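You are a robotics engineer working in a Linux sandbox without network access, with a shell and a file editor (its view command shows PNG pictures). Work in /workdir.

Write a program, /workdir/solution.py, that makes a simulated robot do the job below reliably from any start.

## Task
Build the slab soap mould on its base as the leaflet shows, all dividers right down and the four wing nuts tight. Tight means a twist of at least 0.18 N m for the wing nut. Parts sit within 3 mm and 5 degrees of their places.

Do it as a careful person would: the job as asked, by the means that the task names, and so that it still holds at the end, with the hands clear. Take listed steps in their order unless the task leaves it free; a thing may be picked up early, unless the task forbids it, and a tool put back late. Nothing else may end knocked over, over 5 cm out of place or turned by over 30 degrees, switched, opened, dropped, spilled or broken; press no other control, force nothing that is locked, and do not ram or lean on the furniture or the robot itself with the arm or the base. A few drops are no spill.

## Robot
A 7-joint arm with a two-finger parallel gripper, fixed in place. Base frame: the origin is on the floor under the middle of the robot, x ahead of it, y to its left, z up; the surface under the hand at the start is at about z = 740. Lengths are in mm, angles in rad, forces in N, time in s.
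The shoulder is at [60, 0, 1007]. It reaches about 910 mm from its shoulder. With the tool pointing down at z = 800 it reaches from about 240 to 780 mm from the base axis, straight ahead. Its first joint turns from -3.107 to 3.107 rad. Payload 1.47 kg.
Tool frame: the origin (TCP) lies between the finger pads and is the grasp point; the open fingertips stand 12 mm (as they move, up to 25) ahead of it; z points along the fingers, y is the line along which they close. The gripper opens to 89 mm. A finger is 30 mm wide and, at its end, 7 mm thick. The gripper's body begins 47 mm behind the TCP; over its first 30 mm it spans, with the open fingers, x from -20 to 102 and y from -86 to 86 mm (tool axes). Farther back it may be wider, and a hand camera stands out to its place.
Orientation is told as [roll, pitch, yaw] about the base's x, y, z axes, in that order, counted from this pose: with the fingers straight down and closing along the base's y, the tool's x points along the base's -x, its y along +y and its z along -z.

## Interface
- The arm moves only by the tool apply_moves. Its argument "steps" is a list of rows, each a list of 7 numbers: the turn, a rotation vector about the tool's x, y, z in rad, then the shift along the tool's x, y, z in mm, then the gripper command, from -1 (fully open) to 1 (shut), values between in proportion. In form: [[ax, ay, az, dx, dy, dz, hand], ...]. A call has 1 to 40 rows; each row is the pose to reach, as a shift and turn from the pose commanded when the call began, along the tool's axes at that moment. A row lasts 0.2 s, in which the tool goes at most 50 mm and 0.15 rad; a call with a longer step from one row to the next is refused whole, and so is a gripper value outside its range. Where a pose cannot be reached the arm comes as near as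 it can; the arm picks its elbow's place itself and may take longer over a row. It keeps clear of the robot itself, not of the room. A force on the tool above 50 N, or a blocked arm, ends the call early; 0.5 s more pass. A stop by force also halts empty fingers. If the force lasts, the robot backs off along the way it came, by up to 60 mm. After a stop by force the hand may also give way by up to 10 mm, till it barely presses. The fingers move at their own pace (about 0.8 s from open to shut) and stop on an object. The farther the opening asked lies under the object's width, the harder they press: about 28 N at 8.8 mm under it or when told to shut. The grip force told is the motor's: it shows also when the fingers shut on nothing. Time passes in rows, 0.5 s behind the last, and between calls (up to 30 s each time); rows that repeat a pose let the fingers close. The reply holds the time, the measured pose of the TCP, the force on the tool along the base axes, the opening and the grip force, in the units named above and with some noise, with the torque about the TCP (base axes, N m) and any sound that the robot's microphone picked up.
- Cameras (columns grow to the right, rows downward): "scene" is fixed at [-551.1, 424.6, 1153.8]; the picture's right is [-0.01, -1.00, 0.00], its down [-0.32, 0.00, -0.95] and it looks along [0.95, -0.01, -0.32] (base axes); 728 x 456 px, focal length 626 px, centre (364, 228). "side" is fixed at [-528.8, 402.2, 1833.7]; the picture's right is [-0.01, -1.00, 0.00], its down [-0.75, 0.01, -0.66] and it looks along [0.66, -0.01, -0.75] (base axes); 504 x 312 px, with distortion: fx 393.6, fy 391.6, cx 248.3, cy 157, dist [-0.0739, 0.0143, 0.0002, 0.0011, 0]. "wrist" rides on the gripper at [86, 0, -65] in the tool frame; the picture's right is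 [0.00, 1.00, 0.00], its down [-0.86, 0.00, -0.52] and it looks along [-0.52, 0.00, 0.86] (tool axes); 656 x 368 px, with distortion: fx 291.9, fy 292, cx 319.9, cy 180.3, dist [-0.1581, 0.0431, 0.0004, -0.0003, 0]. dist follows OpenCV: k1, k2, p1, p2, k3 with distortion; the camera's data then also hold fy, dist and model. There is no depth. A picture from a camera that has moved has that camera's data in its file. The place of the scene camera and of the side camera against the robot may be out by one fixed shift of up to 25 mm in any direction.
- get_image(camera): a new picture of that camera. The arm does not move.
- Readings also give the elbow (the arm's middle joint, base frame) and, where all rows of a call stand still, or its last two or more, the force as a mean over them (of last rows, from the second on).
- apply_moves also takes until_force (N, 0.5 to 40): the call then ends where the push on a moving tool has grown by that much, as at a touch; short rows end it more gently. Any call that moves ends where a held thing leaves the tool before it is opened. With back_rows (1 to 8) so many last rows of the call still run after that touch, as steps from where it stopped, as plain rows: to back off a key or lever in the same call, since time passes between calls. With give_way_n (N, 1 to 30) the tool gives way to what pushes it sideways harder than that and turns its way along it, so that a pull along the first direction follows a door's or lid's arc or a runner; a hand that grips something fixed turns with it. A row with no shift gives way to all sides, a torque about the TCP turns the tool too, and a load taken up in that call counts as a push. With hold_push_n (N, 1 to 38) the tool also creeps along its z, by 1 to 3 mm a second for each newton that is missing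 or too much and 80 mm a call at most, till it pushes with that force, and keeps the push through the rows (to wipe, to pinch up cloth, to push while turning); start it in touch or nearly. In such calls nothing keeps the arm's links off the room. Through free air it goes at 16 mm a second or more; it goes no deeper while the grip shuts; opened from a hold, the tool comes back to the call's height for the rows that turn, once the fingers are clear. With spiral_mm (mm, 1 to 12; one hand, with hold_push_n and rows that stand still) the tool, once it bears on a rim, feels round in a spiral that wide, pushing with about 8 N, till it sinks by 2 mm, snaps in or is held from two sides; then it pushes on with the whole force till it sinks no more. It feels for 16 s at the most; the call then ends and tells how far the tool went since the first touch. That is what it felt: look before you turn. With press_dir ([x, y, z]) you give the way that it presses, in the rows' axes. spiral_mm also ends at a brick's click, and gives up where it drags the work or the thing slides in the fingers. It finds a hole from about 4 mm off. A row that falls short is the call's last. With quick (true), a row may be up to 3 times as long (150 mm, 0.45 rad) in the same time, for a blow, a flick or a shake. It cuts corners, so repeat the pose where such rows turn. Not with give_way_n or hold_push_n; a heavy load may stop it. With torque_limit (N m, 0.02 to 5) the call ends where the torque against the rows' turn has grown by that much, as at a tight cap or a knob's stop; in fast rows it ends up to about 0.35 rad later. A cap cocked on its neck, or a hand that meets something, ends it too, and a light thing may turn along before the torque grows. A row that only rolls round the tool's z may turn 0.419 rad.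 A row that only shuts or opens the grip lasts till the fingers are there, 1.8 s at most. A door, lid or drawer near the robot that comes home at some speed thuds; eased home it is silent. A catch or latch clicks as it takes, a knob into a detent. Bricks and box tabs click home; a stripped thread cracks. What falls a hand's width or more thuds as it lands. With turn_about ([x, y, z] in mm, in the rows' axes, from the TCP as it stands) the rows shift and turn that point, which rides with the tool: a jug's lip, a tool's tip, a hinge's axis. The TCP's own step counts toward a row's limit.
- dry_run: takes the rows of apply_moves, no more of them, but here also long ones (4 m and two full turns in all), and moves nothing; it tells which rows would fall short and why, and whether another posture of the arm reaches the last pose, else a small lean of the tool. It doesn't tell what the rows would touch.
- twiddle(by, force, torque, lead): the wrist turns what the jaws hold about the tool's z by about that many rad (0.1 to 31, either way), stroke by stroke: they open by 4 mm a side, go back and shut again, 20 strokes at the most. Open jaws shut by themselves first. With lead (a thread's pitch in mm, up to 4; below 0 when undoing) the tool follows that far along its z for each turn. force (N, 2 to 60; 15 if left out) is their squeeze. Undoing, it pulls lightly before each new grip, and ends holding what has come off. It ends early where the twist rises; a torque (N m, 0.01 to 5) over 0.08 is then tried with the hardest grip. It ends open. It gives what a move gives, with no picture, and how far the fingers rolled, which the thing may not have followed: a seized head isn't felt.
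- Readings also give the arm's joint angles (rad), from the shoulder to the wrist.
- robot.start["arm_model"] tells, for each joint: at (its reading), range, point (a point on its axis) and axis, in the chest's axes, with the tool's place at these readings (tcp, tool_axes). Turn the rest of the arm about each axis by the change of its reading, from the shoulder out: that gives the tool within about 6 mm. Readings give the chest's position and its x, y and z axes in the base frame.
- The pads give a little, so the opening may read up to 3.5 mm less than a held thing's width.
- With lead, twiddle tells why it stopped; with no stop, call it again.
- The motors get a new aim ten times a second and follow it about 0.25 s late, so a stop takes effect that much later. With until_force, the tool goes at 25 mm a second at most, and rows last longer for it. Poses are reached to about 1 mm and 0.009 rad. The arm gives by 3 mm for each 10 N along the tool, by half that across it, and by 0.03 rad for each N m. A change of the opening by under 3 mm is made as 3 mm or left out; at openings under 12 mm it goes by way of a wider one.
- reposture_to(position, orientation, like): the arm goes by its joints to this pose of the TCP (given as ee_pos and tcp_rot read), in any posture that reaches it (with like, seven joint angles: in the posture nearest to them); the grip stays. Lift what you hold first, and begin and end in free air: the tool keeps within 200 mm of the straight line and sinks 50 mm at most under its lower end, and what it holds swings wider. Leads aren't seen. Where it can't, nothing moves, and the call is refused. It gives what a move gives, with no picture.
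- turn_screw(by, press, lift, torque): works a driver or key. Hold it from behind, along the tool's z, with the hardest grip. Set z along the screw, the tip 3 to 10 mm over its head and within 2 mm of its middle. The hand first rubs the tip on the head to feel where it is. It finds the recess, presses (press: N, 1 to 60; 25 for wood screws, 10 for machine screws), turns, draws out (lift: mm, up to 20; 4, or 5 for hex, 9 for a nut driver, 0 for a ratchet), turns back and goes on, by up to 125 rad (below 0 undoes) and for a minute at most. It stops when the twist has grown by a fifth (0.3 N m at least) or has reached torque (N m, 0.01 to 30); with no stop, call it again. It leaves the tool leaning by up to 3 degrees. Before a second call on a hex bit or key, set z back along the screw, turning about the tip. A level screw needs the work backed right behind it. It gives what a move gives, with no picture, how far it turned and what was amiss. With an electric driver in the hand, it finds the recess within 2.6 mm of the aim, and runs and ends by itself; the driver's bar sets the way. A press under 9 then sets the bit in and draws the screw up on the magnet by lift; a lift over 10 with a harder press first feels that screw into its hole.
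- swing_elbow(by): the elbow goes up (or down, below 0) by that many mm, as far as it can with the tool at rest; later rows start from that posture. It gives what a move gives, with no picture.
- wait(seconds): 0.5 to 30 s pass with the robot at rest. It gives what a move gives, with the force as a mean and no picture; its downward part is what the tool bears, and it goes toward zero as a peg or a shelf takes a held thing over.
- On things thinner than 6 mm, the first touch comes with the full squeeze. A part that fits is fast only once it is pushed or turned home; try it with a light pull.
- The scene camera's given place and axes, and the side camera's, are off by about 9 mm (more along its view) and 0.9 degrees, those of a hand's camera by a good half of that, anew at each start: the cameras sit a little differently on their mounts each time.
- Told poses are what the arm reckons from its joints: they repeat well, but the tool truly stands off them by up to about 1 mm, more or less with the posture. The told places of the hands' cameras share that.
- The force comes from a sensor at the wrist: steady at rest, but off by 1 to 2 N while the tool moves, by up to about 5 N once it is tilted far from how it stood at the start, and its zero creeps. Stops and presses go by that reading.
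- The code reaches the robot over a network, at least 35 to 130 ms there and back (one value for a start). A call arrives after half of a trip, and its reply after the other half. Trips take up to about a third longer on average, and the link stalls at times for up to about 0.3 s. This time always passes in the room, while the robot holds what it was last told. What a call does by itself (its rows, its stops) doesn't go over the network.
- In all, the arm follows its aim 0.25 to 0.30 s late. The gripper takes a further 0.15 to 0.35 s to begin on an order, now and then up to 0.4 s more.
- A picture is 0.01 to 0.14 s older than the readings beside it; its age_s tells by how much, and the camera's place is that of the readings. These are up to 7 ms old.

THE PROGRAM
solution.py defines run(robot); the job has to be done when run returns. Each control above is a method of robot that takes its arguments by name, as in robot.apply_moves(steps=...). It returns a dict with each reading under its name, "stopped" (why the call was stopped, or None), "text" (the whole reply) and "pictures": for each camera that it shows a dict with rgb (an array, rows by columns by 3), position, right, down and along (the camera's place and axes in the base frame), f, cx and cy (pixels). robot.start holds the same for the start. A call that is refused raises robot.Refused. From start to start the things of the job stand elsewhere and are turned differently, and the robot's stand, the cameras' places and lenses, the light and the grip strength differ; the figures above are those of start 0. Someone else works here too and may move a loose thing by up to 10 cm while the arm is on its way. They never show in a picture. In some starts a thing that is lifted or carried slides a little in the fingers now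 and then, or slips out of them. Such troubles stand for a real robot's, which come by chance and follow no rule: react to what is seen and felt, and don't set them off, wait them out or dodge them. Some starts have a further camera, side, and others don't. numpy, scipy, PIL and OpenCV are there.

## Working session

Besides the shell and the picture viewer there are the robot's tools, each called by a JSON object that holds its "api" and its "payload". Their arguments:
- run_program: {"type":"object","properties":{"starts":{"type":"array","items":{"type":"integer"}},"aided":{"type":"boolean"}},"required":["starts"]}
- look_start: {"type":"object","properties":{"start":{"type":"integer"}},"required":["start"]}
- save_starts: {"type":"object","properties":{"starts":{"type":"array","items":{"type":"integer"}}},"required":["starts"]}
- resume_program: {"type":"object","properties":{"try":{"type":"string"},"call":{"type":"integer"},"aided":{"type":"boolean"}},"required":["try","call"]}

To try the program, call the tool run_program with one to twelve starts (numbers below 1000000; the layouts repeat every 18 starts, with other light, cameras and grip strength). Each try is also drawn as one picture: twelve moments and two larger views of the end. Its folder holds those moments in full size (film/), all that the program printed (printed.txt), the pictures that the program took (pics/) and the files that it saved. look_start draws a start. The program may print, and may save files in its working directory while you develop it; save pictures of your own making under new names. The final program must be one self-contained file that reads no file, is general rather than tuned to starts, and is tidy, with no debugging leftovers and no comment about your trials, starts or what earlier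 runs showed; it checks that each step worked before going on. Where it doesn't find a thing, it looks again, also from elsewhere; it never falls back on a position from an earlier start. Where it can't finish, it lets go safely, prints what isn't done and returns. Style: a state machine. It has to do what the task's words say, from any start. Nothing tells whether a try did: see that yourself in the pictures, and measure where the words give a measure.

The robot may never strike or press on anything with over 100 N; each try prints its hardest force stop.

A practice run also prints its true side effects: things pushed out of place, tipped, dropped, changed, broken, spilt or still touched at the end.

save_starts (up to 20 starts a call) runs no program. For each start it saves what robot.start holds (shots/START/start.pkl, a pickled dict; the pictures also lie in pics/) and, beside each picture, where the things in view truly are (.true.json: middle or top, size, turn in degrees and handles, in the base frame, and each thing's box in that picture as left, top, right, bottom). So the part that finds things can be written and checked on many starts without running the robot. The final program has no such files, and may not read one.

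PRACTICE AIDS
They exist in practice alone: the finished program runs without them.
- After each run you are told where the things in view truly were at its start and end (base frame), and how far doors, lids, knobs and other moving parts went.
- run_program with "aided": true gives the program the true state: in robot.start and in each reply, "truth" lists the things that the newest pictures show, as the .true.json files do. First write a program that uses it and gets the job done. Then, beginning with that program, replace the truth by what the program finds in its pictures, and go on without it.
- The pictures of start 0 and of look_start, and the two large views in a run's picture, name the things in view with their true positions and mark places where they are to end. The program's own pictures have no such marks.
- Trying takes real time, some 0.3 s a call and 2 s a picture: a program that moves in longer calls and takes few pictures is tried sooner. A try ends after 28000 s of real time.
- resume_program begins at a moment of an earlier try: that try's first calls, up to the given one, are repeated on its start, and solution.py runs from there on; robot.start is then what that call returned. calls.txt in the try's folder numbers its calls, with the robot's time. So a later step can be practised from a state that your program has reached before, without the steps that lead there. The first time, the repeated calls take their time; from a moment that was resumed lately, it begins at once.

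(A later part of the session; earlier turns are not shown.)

View /workdir/v/m.jpg

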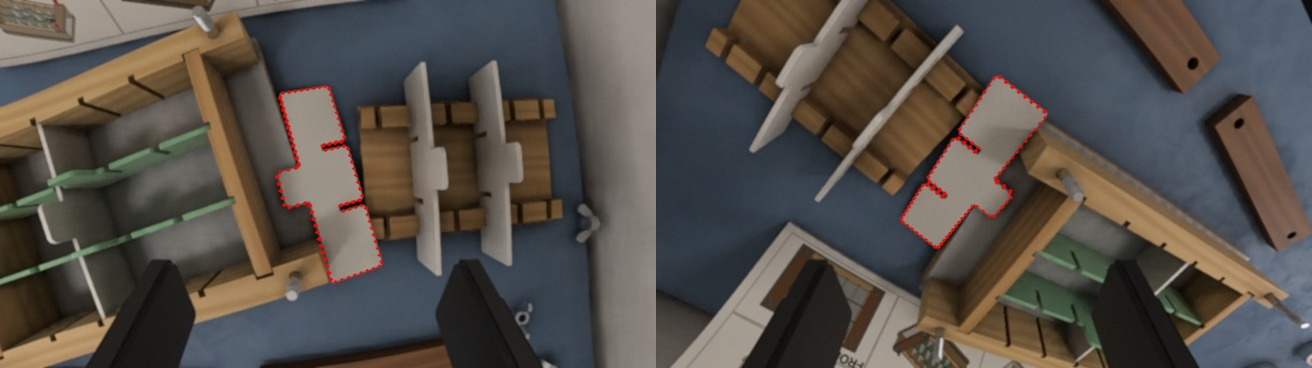

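```bash
cd /workdir && wc -l src/*.py && cat src/80_job.py
```

```text
    28 src/00_head.py
   125 src/10_geometry.py
   103 src/20_kinematics.py
   138 src/30_parts.py
   249 src/40_camera.py
   247 src/50_finding.py
   108 src/55_nuts.py
   205 src/57_fallen.py
   189 src/60_arm.py
   155 src/70_scene.py
   382 src/75_grasps.py
   522 src/80_job.py
  2451 total
# ---------------------------------------------------------------- the job

# Views of the bench: the point looked at, and the camera's distance, bearing and pitch.
SURVEY = [(-300, 230, 440, 90, 0.54), (-130, 200, 420, 0, 0.54), (-260, 260, 420, 0, 0.54),
          (-420, 240, 420, 0, 0.45), (-480, 300, 440, 90, 0.6), (-660, 220, 440, 90, 0.54),
          (-480, 240, 420, 180, 0.54), (-620, 240, 420, 180, 0.54), (-760, 220, 420, 180, 0.54),
          (-900, 220, 440, 180, 0.7)]
# Each further survey looks from other places.
SURVEY_SHIFTS = [(0, 0), (30, -70), (-40, 60), (-60, -40)]
# How much nearer the wall may be than the fixed camera shows it.
WALL_DOUBT = 140.0
# How a part may sit in the fingers as it was taken; and its shift and turn between the pads
# after a far slide and after a slight one.
AS_TAKEN = np.array([1.5, 0.3, 0.3, 0.003, 0.002, 0.003])
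AS_SLID = ((4.7, 0.077), (1.4, 0.024))
# Shifts along and across a part by which it is tried in the mouth of its seat.
TRIALS = [(0, 0), (0, 0.9), (0, -0.9), (1.3, 0), (-1.3, 0), (1.3, 0.9), (-1.3, -0.9), (1.3, -0.9),
          (-1.3, 0.9), (2.6, 0), (-2.6, 0), (0, 1.8), (0, -1.8)]
RIGHT_DOWN = 2.5
# The fingers turn a nut as a loose fork, which lets the wings lag by a fixed angle.
FORK = 13.0
FORK_LAG = 0.29
THREAD_PITCH = 1.25
THREAD_LENGTH = 8.3
HALF_TURN = math.pi - 1e-3
RUNNING_TORQUE = 0.12
# Of this, up to 0.25 N m is the pads' friction on the stud.
FINAL_TORQUE = 0.52
# How often the work on one part may go wrong, and how often it may be planned anew.
MOST_SETBACKS = 9
MOST_CHOICES = 40


class Job:
    """The state machine. Each state does one step and returns the state that follows."""

    def __init__(self, robot):
        self.robot, self.arm = robot, Arm(robot)
        self.scene = self.transfer = self.held = self.views = self.last_fetched = None
        self.last_held = np.eye(4)
        self.surveys = self.setbacks = self.choices = self.attempts = 0
        self.doubts = []

    def run(self):
        state = self.orient
        while state:
            state = self.step(state)

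    def step(self, state):
        try:
            return state()
        except (Setback, self.robot.Refused) as trouble:
            print(f"Setback in {state.__name__}: {trouble}")
            self.setbacks += 1
            return self.recover if self.setbacks <= MOST_SETBACKS else self.give_up

    # ---- means that the states share

    def go_to(self, joints):
        """Travels to the posture, with the part that is in the hand."""
        hand = hand_boxes(max(self.arm.width, 0))
        if self.held:
            kind, held = self.held.kind, inverse(self.transfer.hold)
            sagged = kind.solid.at(held @ pose(z=-min(SAG, kind.size[2] / 2))).grown(-10)
            hand = Boxes.joined([hand, kind.solid.at(held), sagged])
        self.arm.travel(joints, hand, self.scene.obstacles(self.held))

    def view_of(self, point, distance, bearing, pitch):
        """A picture of the point, or None if the arm can't get there."""
        tool = aimed_at(point, distance, bearing, pitch)
        joints = best_posture(tool, hand_boxes(self.arm.width), self.scene.obstacles(), 12)
        if joints is None:
            return None
        self.go_to(joints[0])
        return self.arm.picture()

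    def circle(self, point, distance, pitch):
        """Pictures of the point from all round, more slanted where the reach calls for it."""
        views = [first_of(self.view_of(point, distance, bearing_of(point) + turn, pitch - slant)
                          for slant in (0, 0.25, 0.5)) for turn in (-2.3, -0.8, 0.8, 2.3)]
        return [view for view in views if view]

    def look_at(self, point, distance):
        """Pictures of the point from all round, and from straight above."""
        above = self.view_of(point, distance, bearing_of(point), 0.54)
        return self.circle(point, distance, 0.1) + ([above] if above else [])

    def tour(self, stations):
        bench = self.scene.bench @ pose(*SURVEY_SHIFTS[self.surveys % len(SURVEY_SHIFTS)])
        views = [self.view_of(place(bench, [x, y, 0]), distance,
                              heading(bench) + math.radians(bearing), pitch)
                 for x, y, distance, bearing, pitch in stations]
        return [view for view in views if view]

    def is_holding(self):
        return self.arm.width > 1.5 and "left the tool" not in (self.arm.stopped or "")

    def check_held(self):
        if not self.is_holding():
            raise Setback(f"the {self.held.kind.name} has left the fingers")

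    def note_released(self):
        if self.held:
            self.held, self.last_held = None, self.arm.tool @ inverse(self.transfer.hold)

    def let_go(self):
        self.note_released()
        self.arm.set_opening(max(self.transfer.grip.width, self.arm.width) + PLAY)
        self.arm.glide(drawn_back(self.arm.aim, LIFT), step=15)

    def note_built(self):
        scene, transfer, part = self.scene, self.transfer, self.transfer.part
        part.frame = scene.target(part.kind, transfer.seat) @ transfer.flip
        part.seat = transfer.seat @ transfer.flip
        scene.loose.remove(part)
        scene.built.append(part)
        self.setbacks = self.choices = 0

    # ---- finding things

    def orient(self):
        """Finds the bench: roughly from afar, then the wall by it from well to its left."""
        arm = self.arm
        fixed = [View(self.robot.get_image(camera="scene")["pictures"]["scene"], Lens())]
        balance_on_brightest(fixed)
        bench = find_bench(fixed) @ pose(-WALL_DOUBT)
        shoulder, hand = place(inverse(bench), [SHOULDER, arm.tool[:3, 3]])[:, 0]
        bench = bench @ pose(max(0, shoulder + 250, hand + 50))
        self.scene = Scene(bench)
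        views = []
        for station in SURVEY:
            views += self.tour([station])
            if 0 < len(views) < 3:
                balance_on_brightest(views)
                wall = place(inverse(bench), find_bench(views)[:3, 3])[0]
                self.scene = Scene(bench @ pose(wall))
        balance_on_brightest(views)
        self.scene.bench = find_bench(views)
        self.surveys += 1
        self.scene.update(views)
        self.views = views
        return self.calibrate

    def calibrate(self):
        """Learns closely how the camera sits, from near views with the hand turned all round."""
        scene = self.scene
        near = self.circle(place(scene.base.frame, [0, 0, PLATE + 15]), 167, 0.0)
        parts = [part for part in scene.parts if part.kind is not NUT]
        calibrate(parts, self.views + near, (4, 2, 1.2, 1.2))
        return self.choose

    def survey(self):
        """Looks the whole bench over again, and from nearer where a part was last fetched."""
        self.arm.set_opening(WIDEST)
        views = [] if self.last_fetched is None else self.look_at(self.last_fetched, 320)
        views += self.tour(SURVEY)
        self.surveys += 1
        self.scene.update(views)
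        for part in self.scene.loose:
            turn_right_way_up(part, self.last_held)
        return self.choose

    def choose(self):
        scene = self.scene
        kind = scene.due()
        if kind is None:
            return self.finish
        self.choices += 1
        if self.choices > MOST_CHOICES:
            return self.give_up
        parts = [part for part in scene.loose if part.kind is kind]
        parts.sort(key=lambda part: -part.middle[2] * part.is_astray)
        if not parts:
            raise Setback(f"no {kind.name} is to be seen")
        self.transfer = (plan_clearing(scene, parts) or plan_transfer(scene, parts)
                         or plan_slide(scene, parts) or plan_drag(scene, parts))
        if self.transfer:
            return self.sight if self.transfer.part.needs_sight else self.approach
        if all(part.is_astray for part in parts):
            raise Setback(f"there is no way to bring a {kind.name} to its place")
        for part in parts:
            part.is_astray = True
        return self.choose

    def sight(self):
        return self.sight_nut if self.transfer.part.kind is NUT else self.sight_fallen

    def sight_fallen(self):
        """Looks at a fallen part from close by, which tells how it rests."""
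        part = self.transfer.part
        self.arm.set_opening(WIDEST)
        views = self.look_at(part.middle, 260)
        if len(views) > 1 and settle(part, views, solids(self.scene.parts, part)) < 0.55:
            raise Setback(f"the {part.kind.name} is not where it was")
        part.needs_sight = False
        return self.choose

    def sight_nut(self):
        """Looks at a nut from close above, which tells how it lies."""
        nut = self.transfer.part
        middle = nut.middle
        self.arm.set_opening(NUT_SPAN + PLAY)
        for distance, pitch, turn in itertools.product((165, 240), (0.54, 0.8),
                                                       (0, -0.8, 0.8, -1.6, 1.6, -2.4, 2.4)):
            view = self.view_of(middle, distance, bearing_of(middle) + turn, pitch)
            if view:
                seen, overlap = fit_nut(view, middle, self.scene.bench)
                if overlap < 0.62:
                    break
                nut.frame, nut.needs_sight = seen.frame, False
                return self.choose
        raise Setback("the wing nut is not where it was")

    # ---- fetching a part

    def approach(self):
        arm, scene, transfer, part = self.arm, self.scene, self.transfer, self.transfer.part
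        arm.set_opening(transfer.grip.width and transfer.grip.width + PLAY)
        self.go_to(transfer.over_part)
        view, before, others = arm.picture(), part.frame, solids(scene.parts, part)
        self.last_fetched = part.middle
        if part.seat is not None:
            is_there = scene.refit_mould([view], NOTHING, on_table(1.5, 0.008))
            transfer.goal = transfer.goal @ inverse(before) @ part.frame
        elif part.kind is NUT:
            is_there = Patch(view, part.frame[:3, 3], scene.bench).overlap(part) > 0.4
        elif part.is_astray:
            is_there = fit([part], [view], others, CLOSELY_PLACED / 3, Creases) > 0.35
        else:
            is_there = fit([part], [view], others, on_table(2, 0.015)) > 0.45
        if not is_there:
            raise Setback(f"the {part.kind.name} is not where it was")
        return self.grasp if transfer.grip.width else self.drag

    def grasp(self):
        arm, transfer, part, grip = self.arm, self.transfer, self.transfer.part, self.transfer.grip
        tool = part.frame @ grip.tool
        arm.glide(drawn_back(tool, 38))
        arm.glide(tool, step=5, until_force=5)
        if np.linalg.norm(arm.tool[:3, 3] - tool[:3, 3]) > 3 and arm.tool[2, 3] > tool[2, 3] + 2:
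            part.spurned.append(grip)
            raise Setback(f"the fingers met something by the {part.kind.name}")
        if part.kind is not NUT and not part.is_astray:
            view = arm.picture()
            if share_of_top(part, [view], [bench_colour(view)]) > 0.1:
                raise Setback(f"the {part.kind.name} is not between the fingers as it should be")
        if grip.feels and not arm.stopped:
            arm.glide(drawn_back(arm.aim, -7), step=1, until_force=2)
        arm.set_opening(0)
        any_hold_does = part.kind is NUT and transfer.seat is None
        if not (self.is_holding() and (any_hold_does or abs(arm.width - grip.width) < 2.5)):
            part.spurned.append(grip)
            raise Setback(f"the fingers missed the {part.kind.name}")
        if part.seat is not None:
            return self.slide
        self.held, self.attempts = part, 0
        transfer.hold = grip.pinched(inverse(part.frame) @ arm.tool)
        arm.rise(LIFT, step=12)
        self.check_held()
        return self.carry

    def slide(self):
        """Slides the mould along the bench by its near side board."""
        arm, scene, transfer = self.arm, self.scene, self.transfer
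        start = arm.tool
        shift = pose(*(transfer.goal - transfer.part.frame)[:3, 3])
        arm.glide(shift @ arm.aim, step=5, until_force=30)
        carry_along(scene.mould, pose(*(arm.tool - start)[:2, 3]) @ scene.base.frame)
        self.let_go()
        if not scene.refit_mould([arm.picture()], NOTHING, on_table(3, 0.03)):
            raise Setback("the mould did not slide as meant")
        return self.choose

    def drag(self):
        """Bears on a fallen part with the shut fingers and drags it along."""
        arm, transfer, part = self.arm, self.transfer, self.transfer.part
        start = part.frame @ transfer.grip.tool
        arm.glide(lifted(start, 25), step=10, until_force=5)
        arm.rise(-40, step=1.5, until_force=7)
        arm.glide(transfer.goal @ inverse(part.frame) @ arm.aim, step=5, until_force=20)
        part.frame = pose(*(arm.tool - start)[:2, 3]) @ part.frame
        arm.rise(LIFT, step=15)
        return self.sight

    def carry(self):
        self.go_to(self.transfer.over_goal)
        self.check_held()
        return self.set_down if self.transfer.seat is None else self.align

    def set_down(self):
        """Sets the part down on the bench, or back where it came from."""
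        arm, transfer, part = self.arm, self.transfer, self.held
        tool = transfer.goal @ transfer.hold
        if arm.glide(lifted(tool, 8), step=5, until_force=4):
            arm.glide(lifted(tool, -7), step=1.5, until_force=3)
        self.check_held()
        part.frame = transfer.goal
        self.let_go()
        if transfer.goal is transfer.origin:
            return self.survey
        return self.sight if part.kind is NUT or part.is_astray else self.choose

    # ---- building a part in

    def align(self):
        """Measures, in one picture, the part in the hand and the place that it goes to."""
        arm, scene, transfer, part = self.arm, self.scene, self.transfer, self.held
        view = arm.picture()
        part.frame = arm.tool @ inverse(transfer.hold)
        if part.kind is not NUT:
            self.refit_held(view)
        if not scene.refit_mould([view], part.solid, on_table(1.5, 0.008)):
            raise Setback("the mould is not where it was")
        self.attempts += 1
        return self.start_thread if part.kind is NUT else self.enter

    def refit_held(self, view):
        """Learns how the part sits in the fingers, in which it may have slid."""
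        part = self.held
        slid = Part(part.kind, part.frame)
        part.is_held = slid.is_held = True
        across = abs(self.transfer.grip.tool[:3, 1])
        marks = Edges if across[1] > 0.9 else Creases
        far, slight = (np.r_[0.3 + shift * (1 - across), 0.003 + turn * across]
                       for shift, turn in AS_SLID)
        share = fit([part], [view], NOTHING, slight if part.is_astray else AS_TAKEN, marks)
        fit([slid], [view], NOTHING, far, marks)
        slid_share = fit([slid], [view], NOTHING, slight, marks)
        if slid_share > share + 0.2:
            part.frame = slid.frame
        if max(share, slid_share) < 0.35:
            raise Setback(f"the {part.kind.name} has shifted too far in the fingers")
        part.is_held = False
        self.transfer.hold = inverse(part.frame) @ self.arm.tool

    def seated_tool(self, along=0.0, across=0.0):
        transfer = self.transfer
        target = self.scene.target(transfer.part.kind, transfer.seat)
        return target @ pose(along, across) @ transfer.flip @ transfer.hold

    def try_again(self, trouble):
        """Draws the part out to where it is measured anew."""
        height = self.seated_tool()[2, 3] + self.scene.entry(self.held.kind) + HOVER
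        self.arm.rise(height - self.arm.aim[2, 3], step=6)
        self.check_held()
        if self.attempts >= 3:
            raise Setback(trouble)
        return self.align

    def feel_for_opening(self, width, push):
        """Searches in a spiral, bearing down, for the place where the part sinks."""
        down = self.arm.aim[:3, :3].T @ -UP
        self.arm.follow([self.arm.aim] * 2, hold_push_n=push, spiral_mm=width,
                        press_dir=down.tolist())

    def ease_down(self, level):
        """Lowers the part lightly, yielding to what pushes it aside. Tells if it got there."""
        arm, unloaded = self.arm, self.arm.force
        for _ in range(5):
            if arm.rise(level - arm.aim[2, 3], step=1.5, until_force=1.8):
                return True
            aside = (arm.force - unloaded)[:2]
            if np.linalg.norm(aside) < 0.4:
                break
            arm.glide(pose(*0.6 * unit(aside), 1.5) @ arm.aim)
        return False

    def enter(self):
        """Tries the part in the mouth of its seat, here and there, until it goes in.

        If it touches well before the mouth, it has slid down in the fingers by that much.
        """
        arm, transfer, kind = self.arm, self.transfer, self.held.kind
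        entry = self.scene.entry(kind)
        for trial in TRIALS:
            seated = self.seated_tool(*trial)
            arm.glide(lifted(seated, max(entry + 18, arm.aim[2, 3] - seated[2, 3])), step=5)
            if not (arm.glide(lifted(seated, entry + 12), step=3, until_force=3)
                    and arm.creep(lifted(seated, entry + 9), step=3, until_force=3)):
                transfer.hold = lifted(transfer.hold, arm.tool[2, 3] - seated[2, 3] - entry)
                break
            if self.ease_down(seated[2, 3] + entry - 8):
                return self.insert
            self.check_held()
        return self.try_again(f"the {kind.name} does not enter its seat")

    def push_down(self, level, forces, lowest=-10):
        """Pushes down until something bears, harder if that is over the level. Tells how far."""
        arm = self.arm
        for force in forces:
            arm.rise(level + lowest - arm.aim[2, 3], step=3, until_force=force)
            if arm.tool[2, 3] < level + RIGHT_DOWN:
                break
        return arm.tool[2, 3] - level

    def insert(self):
        """Pushes the part home. If it stops early, it may have slid in the fingers."""
        kind = self.held.kind
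        level, short = self.seated_tool()[2, 3], self.transfer.grip.short
        height = self.push_down(level, (7, 12), short or -10)
        self.check_held()
        if height > SAG + 5:
            return self.try_again(f"the {kind.name} does not go down")
        self.let_go()
        self.note_built()
        self.scene.refit_mould([self.arm.picture()], NOTHING, on_table(1.5, 0.008))
        return self.press if height > RIGHT_DOWN or kind in DIVIDERS else self.choose

    def press(self):
        """Presses on the part that was built in last, which shows that it is right down."""
        arm, part = self.arm, self.scene.built[-1]
        presses = leaning_grips([(0, 0, part.kind.size[2], QUARTER, 0)], PITCHES[:3])
        for grip, over_part in Planner(self.scene, part).takings(presses):
            tool = part.frame @ grip.tool
            arm.set_opening(0)
            self.go_to(over_part)
            arm.glide(lifted(tool, 20), step=10, until_force=6)
            height = self.push_down(tool[2, 3], (6, 20))
            arm.rise(LIFT, step=15)
            if height > RIGHT_DOWN:
                self.doubts.append(f"a {part.kind.name} is {height:.0f} mm short of its seat")
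            break
        return self.choose

    # ---- screwing a nut on

    def start_thread(self):
        """Lets the nut slide onto its stud, turns it into the thread and tries it with a pull."""
        arm = self.arm
        seated, entry = self.seated_tool(), self.scene.entry(NUT)
        on_stud = seated[2, 3] + entry - 4
        arm.glide(lifted(seated, entry + 4), step=5, until_force=4)
        arm.rise(-17, step=1.5, until_force=3)
        if arm.tool[2, 3] > on_stud:
            self.feel_for_opening(4, 5)
        self.check_held()
        if arm.tool[2, 3] < on_stud and apart(arm.tool, seated) < 5.5:
            arm.roll(HALF_TURN, 0.2, hold_push_n=4)
            if not arm.rise(7, step=1.0, until_force=4):
                self.held, self.attempts = None, 0
                arm.set_opening(NUT_SPAN + PLAY)
                arm.rise(seated[2, 3] + THREAD_LENGTH - arm.aim[2, 3])
                return self.run_down
        return self.try_again("the wing nut does not go on its stud")

    def rolled(self):
        """How far the hand has turned from where it began on this nut."""
        return wrap(heading(self.seated_tool()) - heading(self.arm.tool) - 1.8) + 1.8

    def regrip(self, roll, opening):
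        """Opens the fingers, turns them by the angle and closes them round the wings again."""
        arm = self.arm
        arm.set_opening(NUT_SPAN + PLAY)
        arm.roll(roll, 0.4)
        arm.set_opening(opening)

    def run_down(self):
        """Turns the nut on by half a turn, unless it comes to bear."""
        self.attempts += 1
        if self.attempts > 24:
            raise Setback("the wing nut does not come down")
        self.regrip(-HALF_TURN if self.rolled() > 2.6 else 0.0, FORK)
        is_free = self.arm.roll(min(math.pi - self.rolled(), HALF_TURN), 0.3, THREAD_PITCH,
                                torque_limit=RUNNING_TORQUE)
        return self.run_down if is_free else self.tighten

    def tighten(self):
        arm = self.arm
        self.regrip(-FORK_LAG, 0)
        if arm.roll(1.1, 0.05, THREAD_PITCH, torque_limit=FINAL_TORQUE):
            return self.run_down
        if self.attempts * THREAD_PITCH / 2 < THREAD_LENGTH - 3:
            self.doubts.append("a wing nut jams before it is down")
        arm.set_opening(NUT_SPAN + PLAY)
        arm.rise(LIFT, step=15)
        self.note_built()
        return self.choose

    # ---- the end, and getting out of trouble

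    def finish(self):
        self.withdraw()
        print("Not done: " + ", ".join(self.doubts) if self.doubts else "The mould is built.")
        return None

    def withdraw(self):
        """Opens the fingers a little and lifts them clear of the bench."""
        arm = self.arm
        self.note_released()
        arm.set_opening(min(arm.width + PLAY, WIDEST))
        if arm.tool[2, 3] < TABLE + 200:
            arm.rise(TABLE + 200 - arm.tool[2, 3], step=10, until_force=15)

    def recover(self):
        """Puts back what is still in the hand, and looks again."""
        transfer = self.transfer
        self.arm.rest(1.0)
        if self.held and self.is_holding():
            transfer.goal, transfer.over_goal = transfer.origin, transfer.over_part
            transfer.seat = None
            return self.carry
        self.withdraw()
        return self.survey if self.scene and self.scene.base else self.orient

    def give_up(self):
        """Lowers what is in the hand until it rests, lets go and tells what is left undone."""
        arm = self.arm
        try:
            if self.held and self.is_holding():
                arm.rise(TABLE - arm.tool[2, 3], step=5, until_force=4)
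            self.withdraw()
        except self.robot.Refused as trouble:
            print(f"The hand could not be withdrawn: {trouble}")
        built = [part.kind for part in self.scene.built] if self.scene else []
        undone = [f"{len(seats) - built.count(kind)} x {kind.name}"
                  for kind, seats in SEATS.items() if built.count(kind) < len(seats)]
        print("Not done:", ", ".join(undone + self.doubts))
        return None


def run(robot):
    Job(robot).run()
```

```bash
cd /workdir && cat src/60_arm.py
```

```text
# ---------------------------------------------------------------- moving the arm

def best_posture(tools, hand, obstacles, room):
    """Joint angles for a row of tool poses, all with one swing of the elbow, or None."""
    best, best_worth = None, -math.inf
    for swing in SWINGS:
        joints, reached = postures(tools, swing)
        if not reached.all() or abs(np.diff(joints, axis=0)).max(initial=0) > 2.5:
            continue
        gap = clearance(joints, hand, obstacles).min()
        worth = min(gap, 30) - 10 * abs(swing) - 60 * max(abs(joints[:, 6]).max() - 2.7, 0)
        if gap >= room and worth > best_worth:
            best, best_worth = joints, worth
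        if best_worth > 29:
            break
    return best


def waypoints(start, goal):
    """Postures by way of which the arm may get from start to goal, and the toll for each.

    The cheapest are low and between the two ends, from where a part would not fall far.
    """
    ends = links([start, goal])[:, 7]
    detours = [(rise, 0, 0) for rise in (25, 50, 85, 120)]
    detours += [(30, 0.25, 0), (60, 0.25, 0), (100, 0.25, 0), (120, 0.5, 0)]
    detours += [(35, 0, 20), (60, 0, 40), (120, 0, 80), (200, 0, 120), (60, 0, 160)]
    tools = [pose(*((other - tool)[:2, 3] * share + unit(SHOULDER[:2] - tool[:2, 3]) * back), rise)
             @ tool for tool, other in (ends, ends[::-1]) for rise, share, back in detours]
    near_ends, reached = solve_joints(np.array(tools), np.repeat([start, goal], len(detours), 0))
    swung = [start + [first, -share * start[1], third, 0, 0, 0, 0]
             for first, share, third in ((0.4, 0, 0), (0, 0, 0.7), (0.3, 0.5, 0.5))]
    upright = [[first, 0, bearing - first, 1.6, 0, 1.54, roll]
               for bearing in np.linspace(-0.4, 1.7, 8) for roll in (start[6], goal[6])
               for first in (start[0], bearing)]
    nodes = np.concatenate([near_ends[reached], swung, upright])
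    tolls = np.full(len(nodes), 700.0)
    tolls[:reached.sum()] = 40 + (np.array(2 * detours) @ [1.5, 0, 3])[reached]
    return nodes, tolls


def scattered(start, goal):
    """Postures strewn round both ends of a route, for when no orderly one leads through."""
    offsets = np.random.default_rng(0).normal(size=(150, 7)) * [0.3, 0.3, 0.4, 0.4, 0.6, 0.5, 0.6]
    nodes = np.tile([start, (start + goal) / 2, goal], (50, 1)) + offsets - [0, 0.2, 0, 0, 0, 0, 0]
    return nodes, np.full(len(nodes), 300.0)


def route_length(a, b):
    return np.linalg.norm((a - b) * [500, 500, 200, 350, 150, 200, 110], axis=-1)


def plan_route(start, goal, hand, obstacles, room, sources=(waypoints,)):
    """Joint waypoints from start to goal that keep away from the obstacles, or None."""
    ends = np.array([start, goal])
    end_gaps = clearance(ends, hand, obstacles)

    def is_free(a, b):
        joints = np.linspace(a, b, int(route_length(a, b) / 15) + 2)
        needed = (end_gaps - 2 + 0.15 * route_length(joints[:, None], ends)).min(1)
        return (clearance(joints, hand, obstacles) >= np.minimum(needed, room)).all()

    if is_free(start, goal):
        return [goal]
    nodes, tolls = map(np.concatenate, zip(*(source(start, goal) for source in sources)))
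    clear = ((nodes > LOWEST + 0.1) & (nodes < HIGHEST - 0.1)).all(1)
    clear &= clearance(nodes, hand, obstacles) > 12
    nodes, tolls = np.concatenate([ends, nodes[clear]]), np.r_[0, 0, tolls[clear]]
    queue, done = [(0.0, 0.0, [0])], set()
    while queue:
        _, cost, path = heapq.heappop(queue)
        here = path[-1]
        if here in done or (here and not is_free(nodes[path[-2]], nodes[here])):
            continue
        if here == 1:
            return list(nodes[path[1:]])
        done.add(here)
        for k in set(range(len(nodes))) - done:
            so_far = cost + route_length(nodes[here], nodes[k]) + tolls[k]
            heapq.heappush(queue, (so_far + route_length(nodes[k], goal), so_far, path + [k]))
    return None


class Arm:
    """The robot's controls in terms of poses, with its newest readings."""

    def __init__(self, robot):
        self.robot = robot
        self.lens = Lens()
        self.read(robot.start)
        self.aim = self.tool
        self.opening = self.width

    def read(self, reply):
        roll, pitch, yaw = reply["tcp_rot"]
        self.tool = pose(*reply["ee_pos"], yaw, pitch, roll) @ FINGERS_DOWN
        self.joints = np.array(reply["joint angles"])
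        self.force, self.torque = np.array(reply["ft_force"]), np.array(reply["torque"])
        self.width, self.stopped = reply["grip_width"], reply["stopped"]

    def follow(self, poses, **options):
        """Takes the tool through the poses, a row each. Tells whether it got to the end."""
        shut = min(max(1 - 2 * self.opening / WIDEST, -1), 1)
        shifts = [inverse(self.aim) @ frame for frame in poses]
        rows = [[*map(float, spin_of(shift)), *map(float, shift[:3, 3]), shut] for shift in shifts]
        self.read(self.robot.apply_moves(steps=rows, **options))
        start, self.aim = self.aim, poses[-1]
        if self.stopped and "until_force" in options:
            way = unit(self.aim[:3, 3] - start[:3, 3])
            self.aim = pose(*(way * (way @ (self.tool[:3, 3] - self.aim[:3, 3])))) @ self.aim
        elif self.stopped or "hold_push_n" in options:
            self.aim = self.tool
        return self.is_on_aim(12, 0.04) and not self.stopped

    def is_on_aim(self, shift, turn):
        """Whether the tool stands so near its aim; if not, its pose counts as the aim."""
        miss = inverse(self.aim) @ self.tool
        if np.linalg.norm(miss[:3, 3]) > shift or np.linalg.norm(spin_of(miss)) > turn:
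            self.aim = self.tool
            return False
        return True

    def glide(self, goal, step=25.0, turn=0.12, **options):
        """Takes the tool to the goal along a straight line."""
        shift = inverse(self.aim) @ goal
        six = np.r_[shift[:3, 3], spin_of(shift)]
        count = int(max(np.linalg.norm(six[:3]) / step, np.linalg.norm(six[3:]) / turn)) + 1
        poses = [self.aim @ nudge(six * k / count) for k in range(1, count + 1)]
        return all(self.follow(poses[k:k + 40], **options) for k in range(0, count, 40))

    def creep(self, goal, **options):
        """Glides to the goal, making up for how the tool now stands off its aim."""
        return self.glide(goal @ inverse(self.tool) @ self.aim, **options)

    def rise(self, height, **options):
        return self.glide(lifted(self.aim, height), **options)

    def roll(self, angle, step, lead=0.0, **options):
        """Turns the tool about its own axis, clockwise for a positive angle, like a screw."""
        count = int(abs(angle) / step) + 1
        angles = np.arange(1, count + 1) * angle / count
        return self.follow([self.aim @ pose(z=lead * a / (2 * math.pi), yaw=a) for a in angles],
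                           **options)

    def set_opening(self, opening):
        self.opening = opening
        self.follow([self.aim] * 2)

    def travel(self, goal, hand, obstacles):
        """Goes to the goal's joint angles round the obstacles."""
        route = (plan_route(self.joints, goal, hand, obstacles, 30)
                 or plan_route(self.joints, goal, hand, obstacles, 12)
                 or plan_route(self.joints, goal, hand, obstacles, 8, (waypoints, scattered)))
        if route is None:
            raise Setback("no clear way for the arm")
        for start, end in zip([self.joints] + route, route):
            count = int(abs(end - start)[:6].max() / 0.9) + 1
            for here, there in itertools.pairwise(np.linspace(start, end, count + 1)):
                try:
                    self.repose(there)
                except self.robot.Refused:
                    self.trace(here, there)

    def trace(self, start, end):
        """Takes the tool along the way that it has between two postures."""
        count = int(abs(end - start) @ [25, 25, 25, 20, 10, 10, 8]) + 1
        poses = list(links(np.linspace(start, end, count + 1)[1:])[:, 7])
        if not all(self.follow(poses[k:k + 20]) for k in range(0, count, 20)):
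            raise Setback("the arm could not follow its way")

    def repose(self, joints):
        goal = links(joints)[0, 7]
        angles = Rotation.from_matrix((goal @ FINGERS_DOWN)[:3, :3]).as_euler("xyz")
        self.read(self.robot.reposture_to(position=goal[:3, 3].tolist(),
                                          orientation=angles.tolist(), like=joints.tolist()))
        self.aim = self.tool if self.stopped else goal
        if self.stopped:
            raise Setback(f"the arm was stopped on its way ({self.stopped})")

    def rest(self, seconds=0.5):
        self.read(self.robot.wait(seconds=seconds))

    def picture(self):
        self.rest()
        self.is_on_aim(1.6, 0.012)
        picture = self.robot.get_image(camera="wrist")["pictures"]["wrist"]
        return View(picture, self.lens, self.tool, max(self.width, 0))
```

```bash
cd /workdir && cat src/75_grasps.py
```

```text
# ---------------------------------------------------------------- planning grips and places

PITCHES = (0.0, 0.17, -0.17, 0.35, -0.35, 0.52, -0.52)
# Where the fingertips may take a part: places along it, and their height over its underside.
HOLDS = {SIDE: [(x, z) for z in (12, 22) for x in (0, 30, -30, 60, -60)],
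         END: [(x, z) for z in (12, 24, 34) for x in (0, 25, -25, 50, -50, 68, -68)],
         LONG: [(0, 26), (0, 40), (44, 24), (-44, 24)],
         CROSS: [(0, 26), (0, 40)],
         BAR: [(x, 2.5) for x in (0, 25, -25, 50, -50)]}
SPARE_HOLDS = {SIDE: [(x, 35) for x in (0, 30, -30, 60, -60)],
               END: [],
               LONG: [(0, 52)] + [(x, z) for z in (26, 35) for x in (44, -44, 88, -88, 108, -108)],
               CROSS: [(0, 52)] + [(x, z) for z in (24, 35) for x in (54, -54, 80, -80)],
               BAR: [(x, 7) for x in (0, 25, -25, 50, -50)]}
FLAT_HOLDS = {SIDE: (0, 40, -40, 80, -80), END: (0, 40, -40, 70, -70), BAR: (0, 40, -40, 70, -70),
              LONG: (44, -44, 88, -88, 108, -108), CROSS: (50, -50, 66, -66, 80, -80)}
PLAY = 11.0
# How high a part is lifted, and how high it arrives over the mouth of its seat or over the bench.
LIFT = 65.0
HOVER = 36.0
DESCENT = 45.0
# How much lower than it was taken a part may come to hang in the fingers.
SAG = 27.0
NUT_SPAN = NUT.size[0]
# The last joint's angle at which the hand begins to turn a nut.
FIRST_ROLL = -1.7


class Grip:
    """The tool's pose in a part's frame, and the part's width between the pads.

    A grip that feels goes on down until the fingers touch what the part lies on. Where the
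    fingers would not fit into the mould, the part is let go so many mm short of its seat.
    """

    def __init__(self, tips, width, feels=False, short=0.0):
        self.tool = tips @ FINGERS_DOWN @ pose(z=-tip_reach(width))
        self.width, self.hand = width, hand_boxes(width + PLAY)
        self.feels, self.short = feels, short

    def pinched(self, tool):
        """The tool's pose nearest to the given one in which the pads lie flat on the part."""
        across = self.tool[:3, 1]
        flat = np.eye(3) - np.outer(across, across)
        ahead = unit(flat @ tool[:3, 2])
        origin = self.tool[:3, 3] + flat @ (tool[:3, 3] - self.tool[:3, 3])
        return np.vstack([np.c_[np.cross(across, ahead), across, ahead, origin], [0, 0, 0, 1]])


def drawn_back(tool, distance):
    """The tool's pose after backing off along its pads, as nearly upward as they allow."""
    across, ahead = tool[:3, 1], tool[:3, 2]
    return pose(*distance * unit(UP - across * across[2] - ahead * abs(across[2]))) @ tool


def leaning_grips(holds, pitches=PITCHES, shifts=(0,), frame=np.eye(4), feels=False):
    """Grips for holds (x, y, z, yaw, width), the upright ones first.

    A shift brings the hold nearer to the fingertips' lower corner.
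    """
    rated = []
    for hold, pitch, shift, flip in itertools.product(holds, pitches, shifts, (0, math.pi)):
        x, y, z, yaw, width = hold
        if shift * pitch >= 0:
            lowest = 2.5 + (15 - abs(shift)) * abs(math.sin(pitch))
            tips = frame @ pose(x, y, max(z, lowest), yaw + flip, pitch) @ pose(-shift)
            rated.append((abs(x) / 3 + 2 * abs(z - holds[0][2]) + 60 * abs(pitch),
                          Grip(tips, width, feels)))
    return [grip for _, grip in sorted(rated, key=lambda pair: pair[0])]


def face_grips(kind, holds):
    return [grip for grip in leaning_grips([(x, 0, z, 0, kind.size[1]) for x, z in holds])
            if grip.hand.at(grip.tool).gaps(kind.solid).min() > 2]


def tab_grips(kind):
    """Grips across a divider's tab, for a hand that leans out of the divider's plane."""
    leans_and_corners = [(0.0, -9, 50), (0.45, -6, 56), (0.8, -4, 58), (0.96, 0.2, 58),
                         (0.8, 0.2, 58), (1.2, 0.2, 60)]
    return [Grip(pose(yaw=side) @ pose(0, y, z, QUARTER, lean) @ pose(15, yaw=flip),
                 2 * kind.solid.halves[1, 0], y > 0, 25.0)
            for lean, y, z in leans_and_corners for side in (0, math.pi) for flip in (0, math.pi)]


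def on_face(kind, side):
    """How a part rests on the bench when its +y (side 1) or its -y (side -1) looks up."""
    return pose(0, side * kind.solid.halves[0, 2], kind.size[1] / 2, roll=side * QUARTER)


def edge_grips(kind, places):
    """Grips across the height of a part that lies on one of its faces."""
    width = 46 if kind in DIVIDERS else kind.size[2]
    holds = [(x, 0, z, 0, width) for z in {0, int(kind.size[1] / 8) * 4} for x in places]
    return [grip for side in (1, -1) for grip in leaning_grips(
        holds, PITCHES[:5], frame=inverse(on_face(kind, side)), feels=kind in DIVIDERS)]


GRIPS = {kind: face_grips(kind, holds) for kind, holds in HOLDS.items()}
GRIPS[NUT] = leaning_grips([(0, 0, 11, 0, 4)], [0.0])
# For parts that have fallen: grips to seat them, to shift them and to stand them up.
SPARE_GRIPS = {kind: GRIPS[kind] + face_grips(kind, SPARE_HOLDS[kind])
               + (tab_grips(kind) if kind in DIVIDERS else []) for kind in HANDLED}
SPARE_GRIPS[NUT] = GRIPS[NUT]
FLAT_GRIPS = {kind: edge_grips(kind, places) for kind, places in FLAT_HOLDS.items()}
RAISING_GRIPS = {kind: edge_grips(kind, (x, -x)) for kind, x in ((SIDE, 80), (END, 65), (BAR, 75))}


def shifting_grips(rest):
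    """Grips that only shift a nut. They may stand askew to it, as the pads turn it into line."""
    grips = []
    for skew, off in ((0.0, 8), (0.3, 5), (-0.3, 5)):
        if rest is UPRIGHT:
            holds = [(0, 0, 4, skew, 16), (0, 0, 5, QUARTER + skew, NUT_SPAN)]
            grips += leaning_grips(holds, PITCHES, (-off, off))
            grips += leaning_grips([(x, 0, 11, skew, 4) for x in (-23, 23)], PITCHES[:3])
        else:
            by_tips, by_ends = (0, -4.25, 3, QUARTER + skew, NUT_SPAN), (0, 0, 3, skew, 20)
            grips += leaning_grips([by_tips], PITCHES, (-off, off), inverse(rest), True)
            grips += leaning_grips([by_ends], PITCHES[:5], (0,), inverse(rest), True)
    return grips


def righting_grips(rest):
    """Grips on the wing tips of a fallen nut, in which it can be turned towards its foot.

    The hand leans towards the wings, and the fingers' lower corner stands beside their tips.
    """
    leans = [(0.175, 12), (0.35, 10), (0.52, 8)][:1 if rest is TIPPED else 3]
    corners = [pose(0, -4.25 - beside, 2.2, QUARTER, -lean) for lean, beside in leans]
    return [Grip(inverse(rest) @ corner @ pose(15), NUT_SPAN, True) for corner in corners]


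# Let go like this, a nut falls on its foot.
NEARLY_UPRIGHT = pose(z=6, roll=0.384)
HANDLES = leaning_grips([(0, 0, 32, 0, SIDE.size[1])], [0.0])


def suits(grip, rest):
    """Whether the hand stays over the bench when it takes a part that rests so."""
    bench = Boxes.spanning((-500, 500, -500, 500, -500, 0))
    return grip.hand.at(rest @ grip.tool).gaps(bench).min() > 1


class Transfer:
    """How a part gets to a goal: the grip, and the arm's postures over both ends."""

    def __init__(self, part, grip, over_part, goal, over_goal, seat=None, flip=None):
        self.part, self.grip, self.over_part = part, grip, over_part
        self.goal, self.over_goal, self.seat, self.flip = goal, over_goal, seat, flip
        self.origin, self.hold = part.frame, grip.tool


class Planner:
    """Finds grips and places that the arm can reach without touching anything."""

    def __init__(self, scene, part, sunk=0, keep_free=NOTHING):
        self.scene, self.part, self.keep_free = scene, part, keep_free
        self.obstacles = scene.obstacles(part, sunk)
        self.grips = (SPARE_GRIPS if part.is_astray else GRIPS)[part.kind]

    def run_from(self, tool, grip, end):
        """The posture at the end of a clear straight run of the tool, or None."""
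        is_near = reach_to(tool @ pose(z=-247)) < 715 and tool[2, 2] < 0.1
        if not is_near or grip.hand.at(tool).gaps(self.obstacles).min() < 1:
            return None
        joints = best_posture(np.linspace(tool, end, 4), grip.hand, self.obstacles, 1.0)
        return None if joints is None else joints[-1]

    def taking_from(self, frame, grip):
        return self.run_from(frame @ grip.tool, grip, drawn_back(frame @ grip.tool, LIFT))

    def lowering_to(self, frame, grip, height):
        return self.run_from(frame @ grip.tool, grip, lifted(frame @ grip.tool, height))

    def takings(self, grips):
        """Those of the grips that can take the part where it is, each with its posture."""
        part = self.part
        for grip in grips:
            if grip not in part.spurned:
                over_part = self.taking_from(part.frame, grip)
                if over_part is not None:
                    yield grip, over_part

    def seatings(self, grip):
        """(goal, posture, seat, flip) for the free seats that the grip allows."""
        scene, kind = self.scene, self.part.kind
        for seat in scene.free_seats(kind):
            target = scene.target(kind, seat)
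            if kind is NUT:
                start = bearing_of(target[:3, 3]) - FIRST_ROLL - heading(target @ grip.tool)
                turns = [start] if self.can_screw(target @ pose(yaw=start) @ grip.tool) else []
            else:
                turns = [0.0] if kind in (SIDE, END) else [0.0, math.pi]
            for flip in (pose(yaw=turn) for turn in turns):
                over_goal = self.lowering_to(lifted(target @ flip, grip.short), grip,
                                             scene.entry(kind) + HOVER - grip.short)
                if over_goal is not None:
                    yield target @ flip, over_goal, seat, flip

    def can_screw(self, tool):
        sweep = np.array([tool @ pose(yaw=roll) for roll in np.arange(-0.5, 4.1, 0.3)])
        hand = hand_boxes(NUT_SPAN + PLAY)
        return reach_to(tool) < 685 and best_posture(sweep, hand, self.obstacles, 3.0) is not None

    def free_places(self, rest):
        """Poses on the free bench for the part, resting as given, the handiest first."""
        spots = [self.scene.bench @ pose(x, y)
                 for x in np.arange(-900, -90, 30.0) for y in np.arange(60, 400, 30.0)]
        spots.sort(key=lambda spot: abs(reach_to(spot) - 430) + apart(spot, self.part.frame) / 4)
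        turns = np.radians(sorted(range(-150, 181, 30), key=abs))
        goals = [pose(*spot[:3, 3], heading(self.part.frame) + turn) @ rest
                 for spot in spots for turn in turns]
        rooms = self.scene.room_at(self.part.kind.solid, goals, [self.part], self.keep_free)
        return [goal for least, most in ((30, math.inf), (12, 30))
                for goal, room in zip(goals, rooms) if least < room <= most]

    def edge_places(self):
        """Poses in which the part stands askew on the bench's front edge, one end over it."""
        goals = [self.scene.bench @ pose(x, 15, 0, flip + side * slant)
                 for x in np.arange(-900, -90, 25.0) for flip in (0, math.pi) for side in (-1, 1)
                 for slant in (0.28, 0.38, 0.52, 0.7, 1.0)]
        goals.sort(key=lambda goal: abs(reach_to(goal) - 500) + apart(goal, self.part.frame) / 4
                   + 100 * np.linalg.norm(spin_of(inverse(goal) @ self.part.frame)))
        others = self.scene.things([self.part])
        return [goal for goal in goals if self.part.kind.solid.at(goal).gaps(others).min() > 9]

    def direct(self):
        """The transfer of the part to a seat in one grip, or None."""
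        if self.part.kind is NUT and rest_of(self.part) is not UPRIGHT:
            return None
        for grip, over_part in self.takings(self.grips):
            for seating in self.seatings(grip):
                return Transfer(self.part, grip, over_part, *seating)
        return None

    def asides(self, grips, goals, next_grip, falling=np.eye(4), tries=2):
        """For the first few grips, transfers to a place where the next grip can take the part.

        Once let go there, it may move on by falling.
        """
        for grip, over_part in itertools.islice(self.takings(grips), tries):
            for goal in goals[:600]:
                over_goal = self.lowering_to(goal, grip, DESCENT)
                if over_goal is not None and all(self.taking_from(*taking) is not None for taking
                                                 in ((goal, grip), (goal @ falling, next_grip))):
                    yield Transfer(self.part, grip, over_part, goal, over_goal)
                    break

    def aside(self, *wishes):
        return first_of(self.asides(*wishes))

    def restings(self):
        """Rests on the bench near to the part's own, each with the grips to shift it in."""
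        part, upward = self.part, self.part.frame[2, 1]
        if part.kind is NUT:
            return [(rest_of(part), shifting_grips(rest_of(part)))]
        rests = [(UPRIGHT, self.grips)] if abs(upward) < 0.85 else []
        if abs(upward) > 0.45:
            rests.append((on_face(part.kind, np.sign(upward)), FLAT_GRIPS[part.kind]))
        return [(rest, [grip for grip in grips if suits(grip, rest)]) for rest, grips in rests]

    def shift(self):
        """The transfer of the part, resting as it does, to a handier place, or None."""
        return first_of(self.aside(grips, self.free_places(rest), grips[0])
                     for rest, grips in self.restings())

    def indirect(self):
        """The transfer that brings the part nearer to a state in which it can be seated."""
        return first_of(self.onward_from(*resting) for resting in self.restings())

    def onward_from(self, rest, shifting):
        kind = self.part.kind
        later_rest = rest if kind in DIVIDERS else UPRIGHT
        wanted = first_of(grip for grip in self.grips
                       if suits(grip, later_rest) and any(self.seatings(grip)))
        if wanted is None:
            return None
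        transfer, grips = None, [wanted]
        if rest is not later_rest and kind is not NUT:
            grips = [grip for grip in RAISING_GRIPS[kind] if suits(grip, rest)]
            transfer = min(self.asides(grips, self.edge_places(), wanted, tries=8), default=None,
                           key=lambda way: route_length(way.over_part, way.over_goal))
        elif rest is LYING:
            grips = righting_grips(rest)
            transfer = self.aside(grips, self.free_places(NEARLY_UPRIGHT), wanted,
                                  inverse(NEARLY_UPRIGHT))
        elif rest is TIPPED:
            grips, let_go = righting_grips(rest), lifted(LYING, 4)
            transfer = self.aside(grips, self.free_places(let_go), righting_grips(LYING)[0],
                                  inverse(let_go) @ LYING)
        return transfer or self.aside(shifting, self.free_places(rest), grips[0])

    def drag(self):
        """The transfer in which the shut fingers, bearing on the part, drag it into the open."""
        scene, part = self.scene, self.part
        ignored = [part] + [other for other in scene.loose if other.kind is NUT]
        rated = []
        for angle in heading(part.frame) + np.arange(12) * math.pi / 6:
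            steps = np.arange(0, 200, 10)
            moves = [pose(step * math.cos(angle), step * math.sin(angle)) for step in steps]
            rooms = scene.room_at(part.solid, moves, ignored)
            count = np.argmin(np.r_[rooms > min(rooms[0], 2) - 2, False])
            rated += [(min(room, 25) - step / 30 - max(reach_to(move @ part.frame) - 600, 0) / 5,
                       move) for step, move, room in zip(steps, moves[:count], rooms) if step > 15]
        level = pose(*part.solid.frames[0, :3, 3], heading(part.frame))
        holds = [(x, 0, part.kind.size[1] / 2 + 4 + x * part.frame[2, 0], yaw, 0)
                 for x in (0, 40, -40) for yaw in (0, QUARTER)]
        takings = list(self.takings(leaning_grips(holds, frame=inverse(part.frame) @ level)))
        for _, move in sorted(rated, key=lambda pair: -pair[0]):
            for grip, over_part in takings:
                tool = part.frame @ grip.tool
                if self.run_from(move @ tool, grip, tool) is not None:
                    return Transfer(part, grip, over_part, move @ part.frame, None)
        return None


def plan_transfer(scene, parts):
    """The best transfer for one of the parts, or None."""
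    return first_of(way(Planner(scene, part, sunk)) for way, sunk, part
                 in itertools.product((Planner.direct, Planner.indirect), (0, 65), parts))


def plan_clearing(scene, parts):
    """The transfer that takes a fallen part off the mould, to its seat if it is due, or None."""
    space = Boxes.spanning((-158, 158, -106, 106, PLATE, 200)).at(scene.base.frame)
    strays = [part for part in scene.loose if part.is_astray and part.solid.gaps(space).min() < 0]
    return (plan_transfer(scene, [part for part in strays if part in parts])
            or first_of(Planner(scene, part).shift() for part in strays)
            or plan_drag(scene, strays))


def plan_drag(scene, parts):
    """The transfer that drags one of the fallen parts to where it can be gripped, or None."""
    return first_of(Planner(scene, part, 65).drag() for part in parts if part.is_astray)


def useful_slide(scene, parts, across, ignored):
    """The shift of the mould, clear of all but the ignored parts, that lets parts be seated."""
    home = scene.base.frame

    def worth(slide):
        carry_along(scene.mould, slide @ home)
        planners = [Planner(scene, part) for part in parts]
        if parts[0].kind is NUT:
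            count = len(list(planners[0].seatings(GRIPS[NUT][0])))
        else:
            count = any(planner.direct() for planner in planners)
        carry_along(scene.mould, home)
        return count

    best, most = None, worth(np.eye(4))
    enough = len(scene.free_seats(NUT)) if parts[0].kind is NUT else 1
    for sign in (-1, 1):
        slides = [pose(*(sign * step * across)) for step in range(10, 160, 10)]
        rooms = scene.room_at(solids(scene.mould), slides, scene.mould + ignored)
        free = slides[:np.argmin(np.r_[rooms, 0] > 8)]
        for slide, further in zip(free, free[1:] + free[-1:]):
            if most < enough and (count := worth(slide)) > most:
                best, most = further, count
    return best


def plan_slide(scene, parts):
    """The transfer of the near side board that slides the mould to where a part can be seated.

    If a loose part is in the way of that, the transfer that clears it away.
    """
    handle = min(scene.guides(END), key=lambda side: reach_to(side.frame), default=None)
    taking = handle and first_of(Planner(scene, handle).takings(HANDLES))
    if not taking:
        return None
    slide = useful_slide(scene, parts, handle.frame[:3, 1], [])
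    if slide is not None:
        return Transfer(handle, *taking, slide @ handle.frame, None)
    movable = [part for part in scene.loose if part.kind not in DIVIDERS]
    slide = useful_slide(scene, parts, handle.frame[:3, 1], movable)
    if slide is None:
        return None
    slid = solids(scene.mould).at(slide)
    return Planner(scene, min(movable, key=lambda part: part.solid.gaps(slid).min()),
                   keep_free=slid).shift()
```

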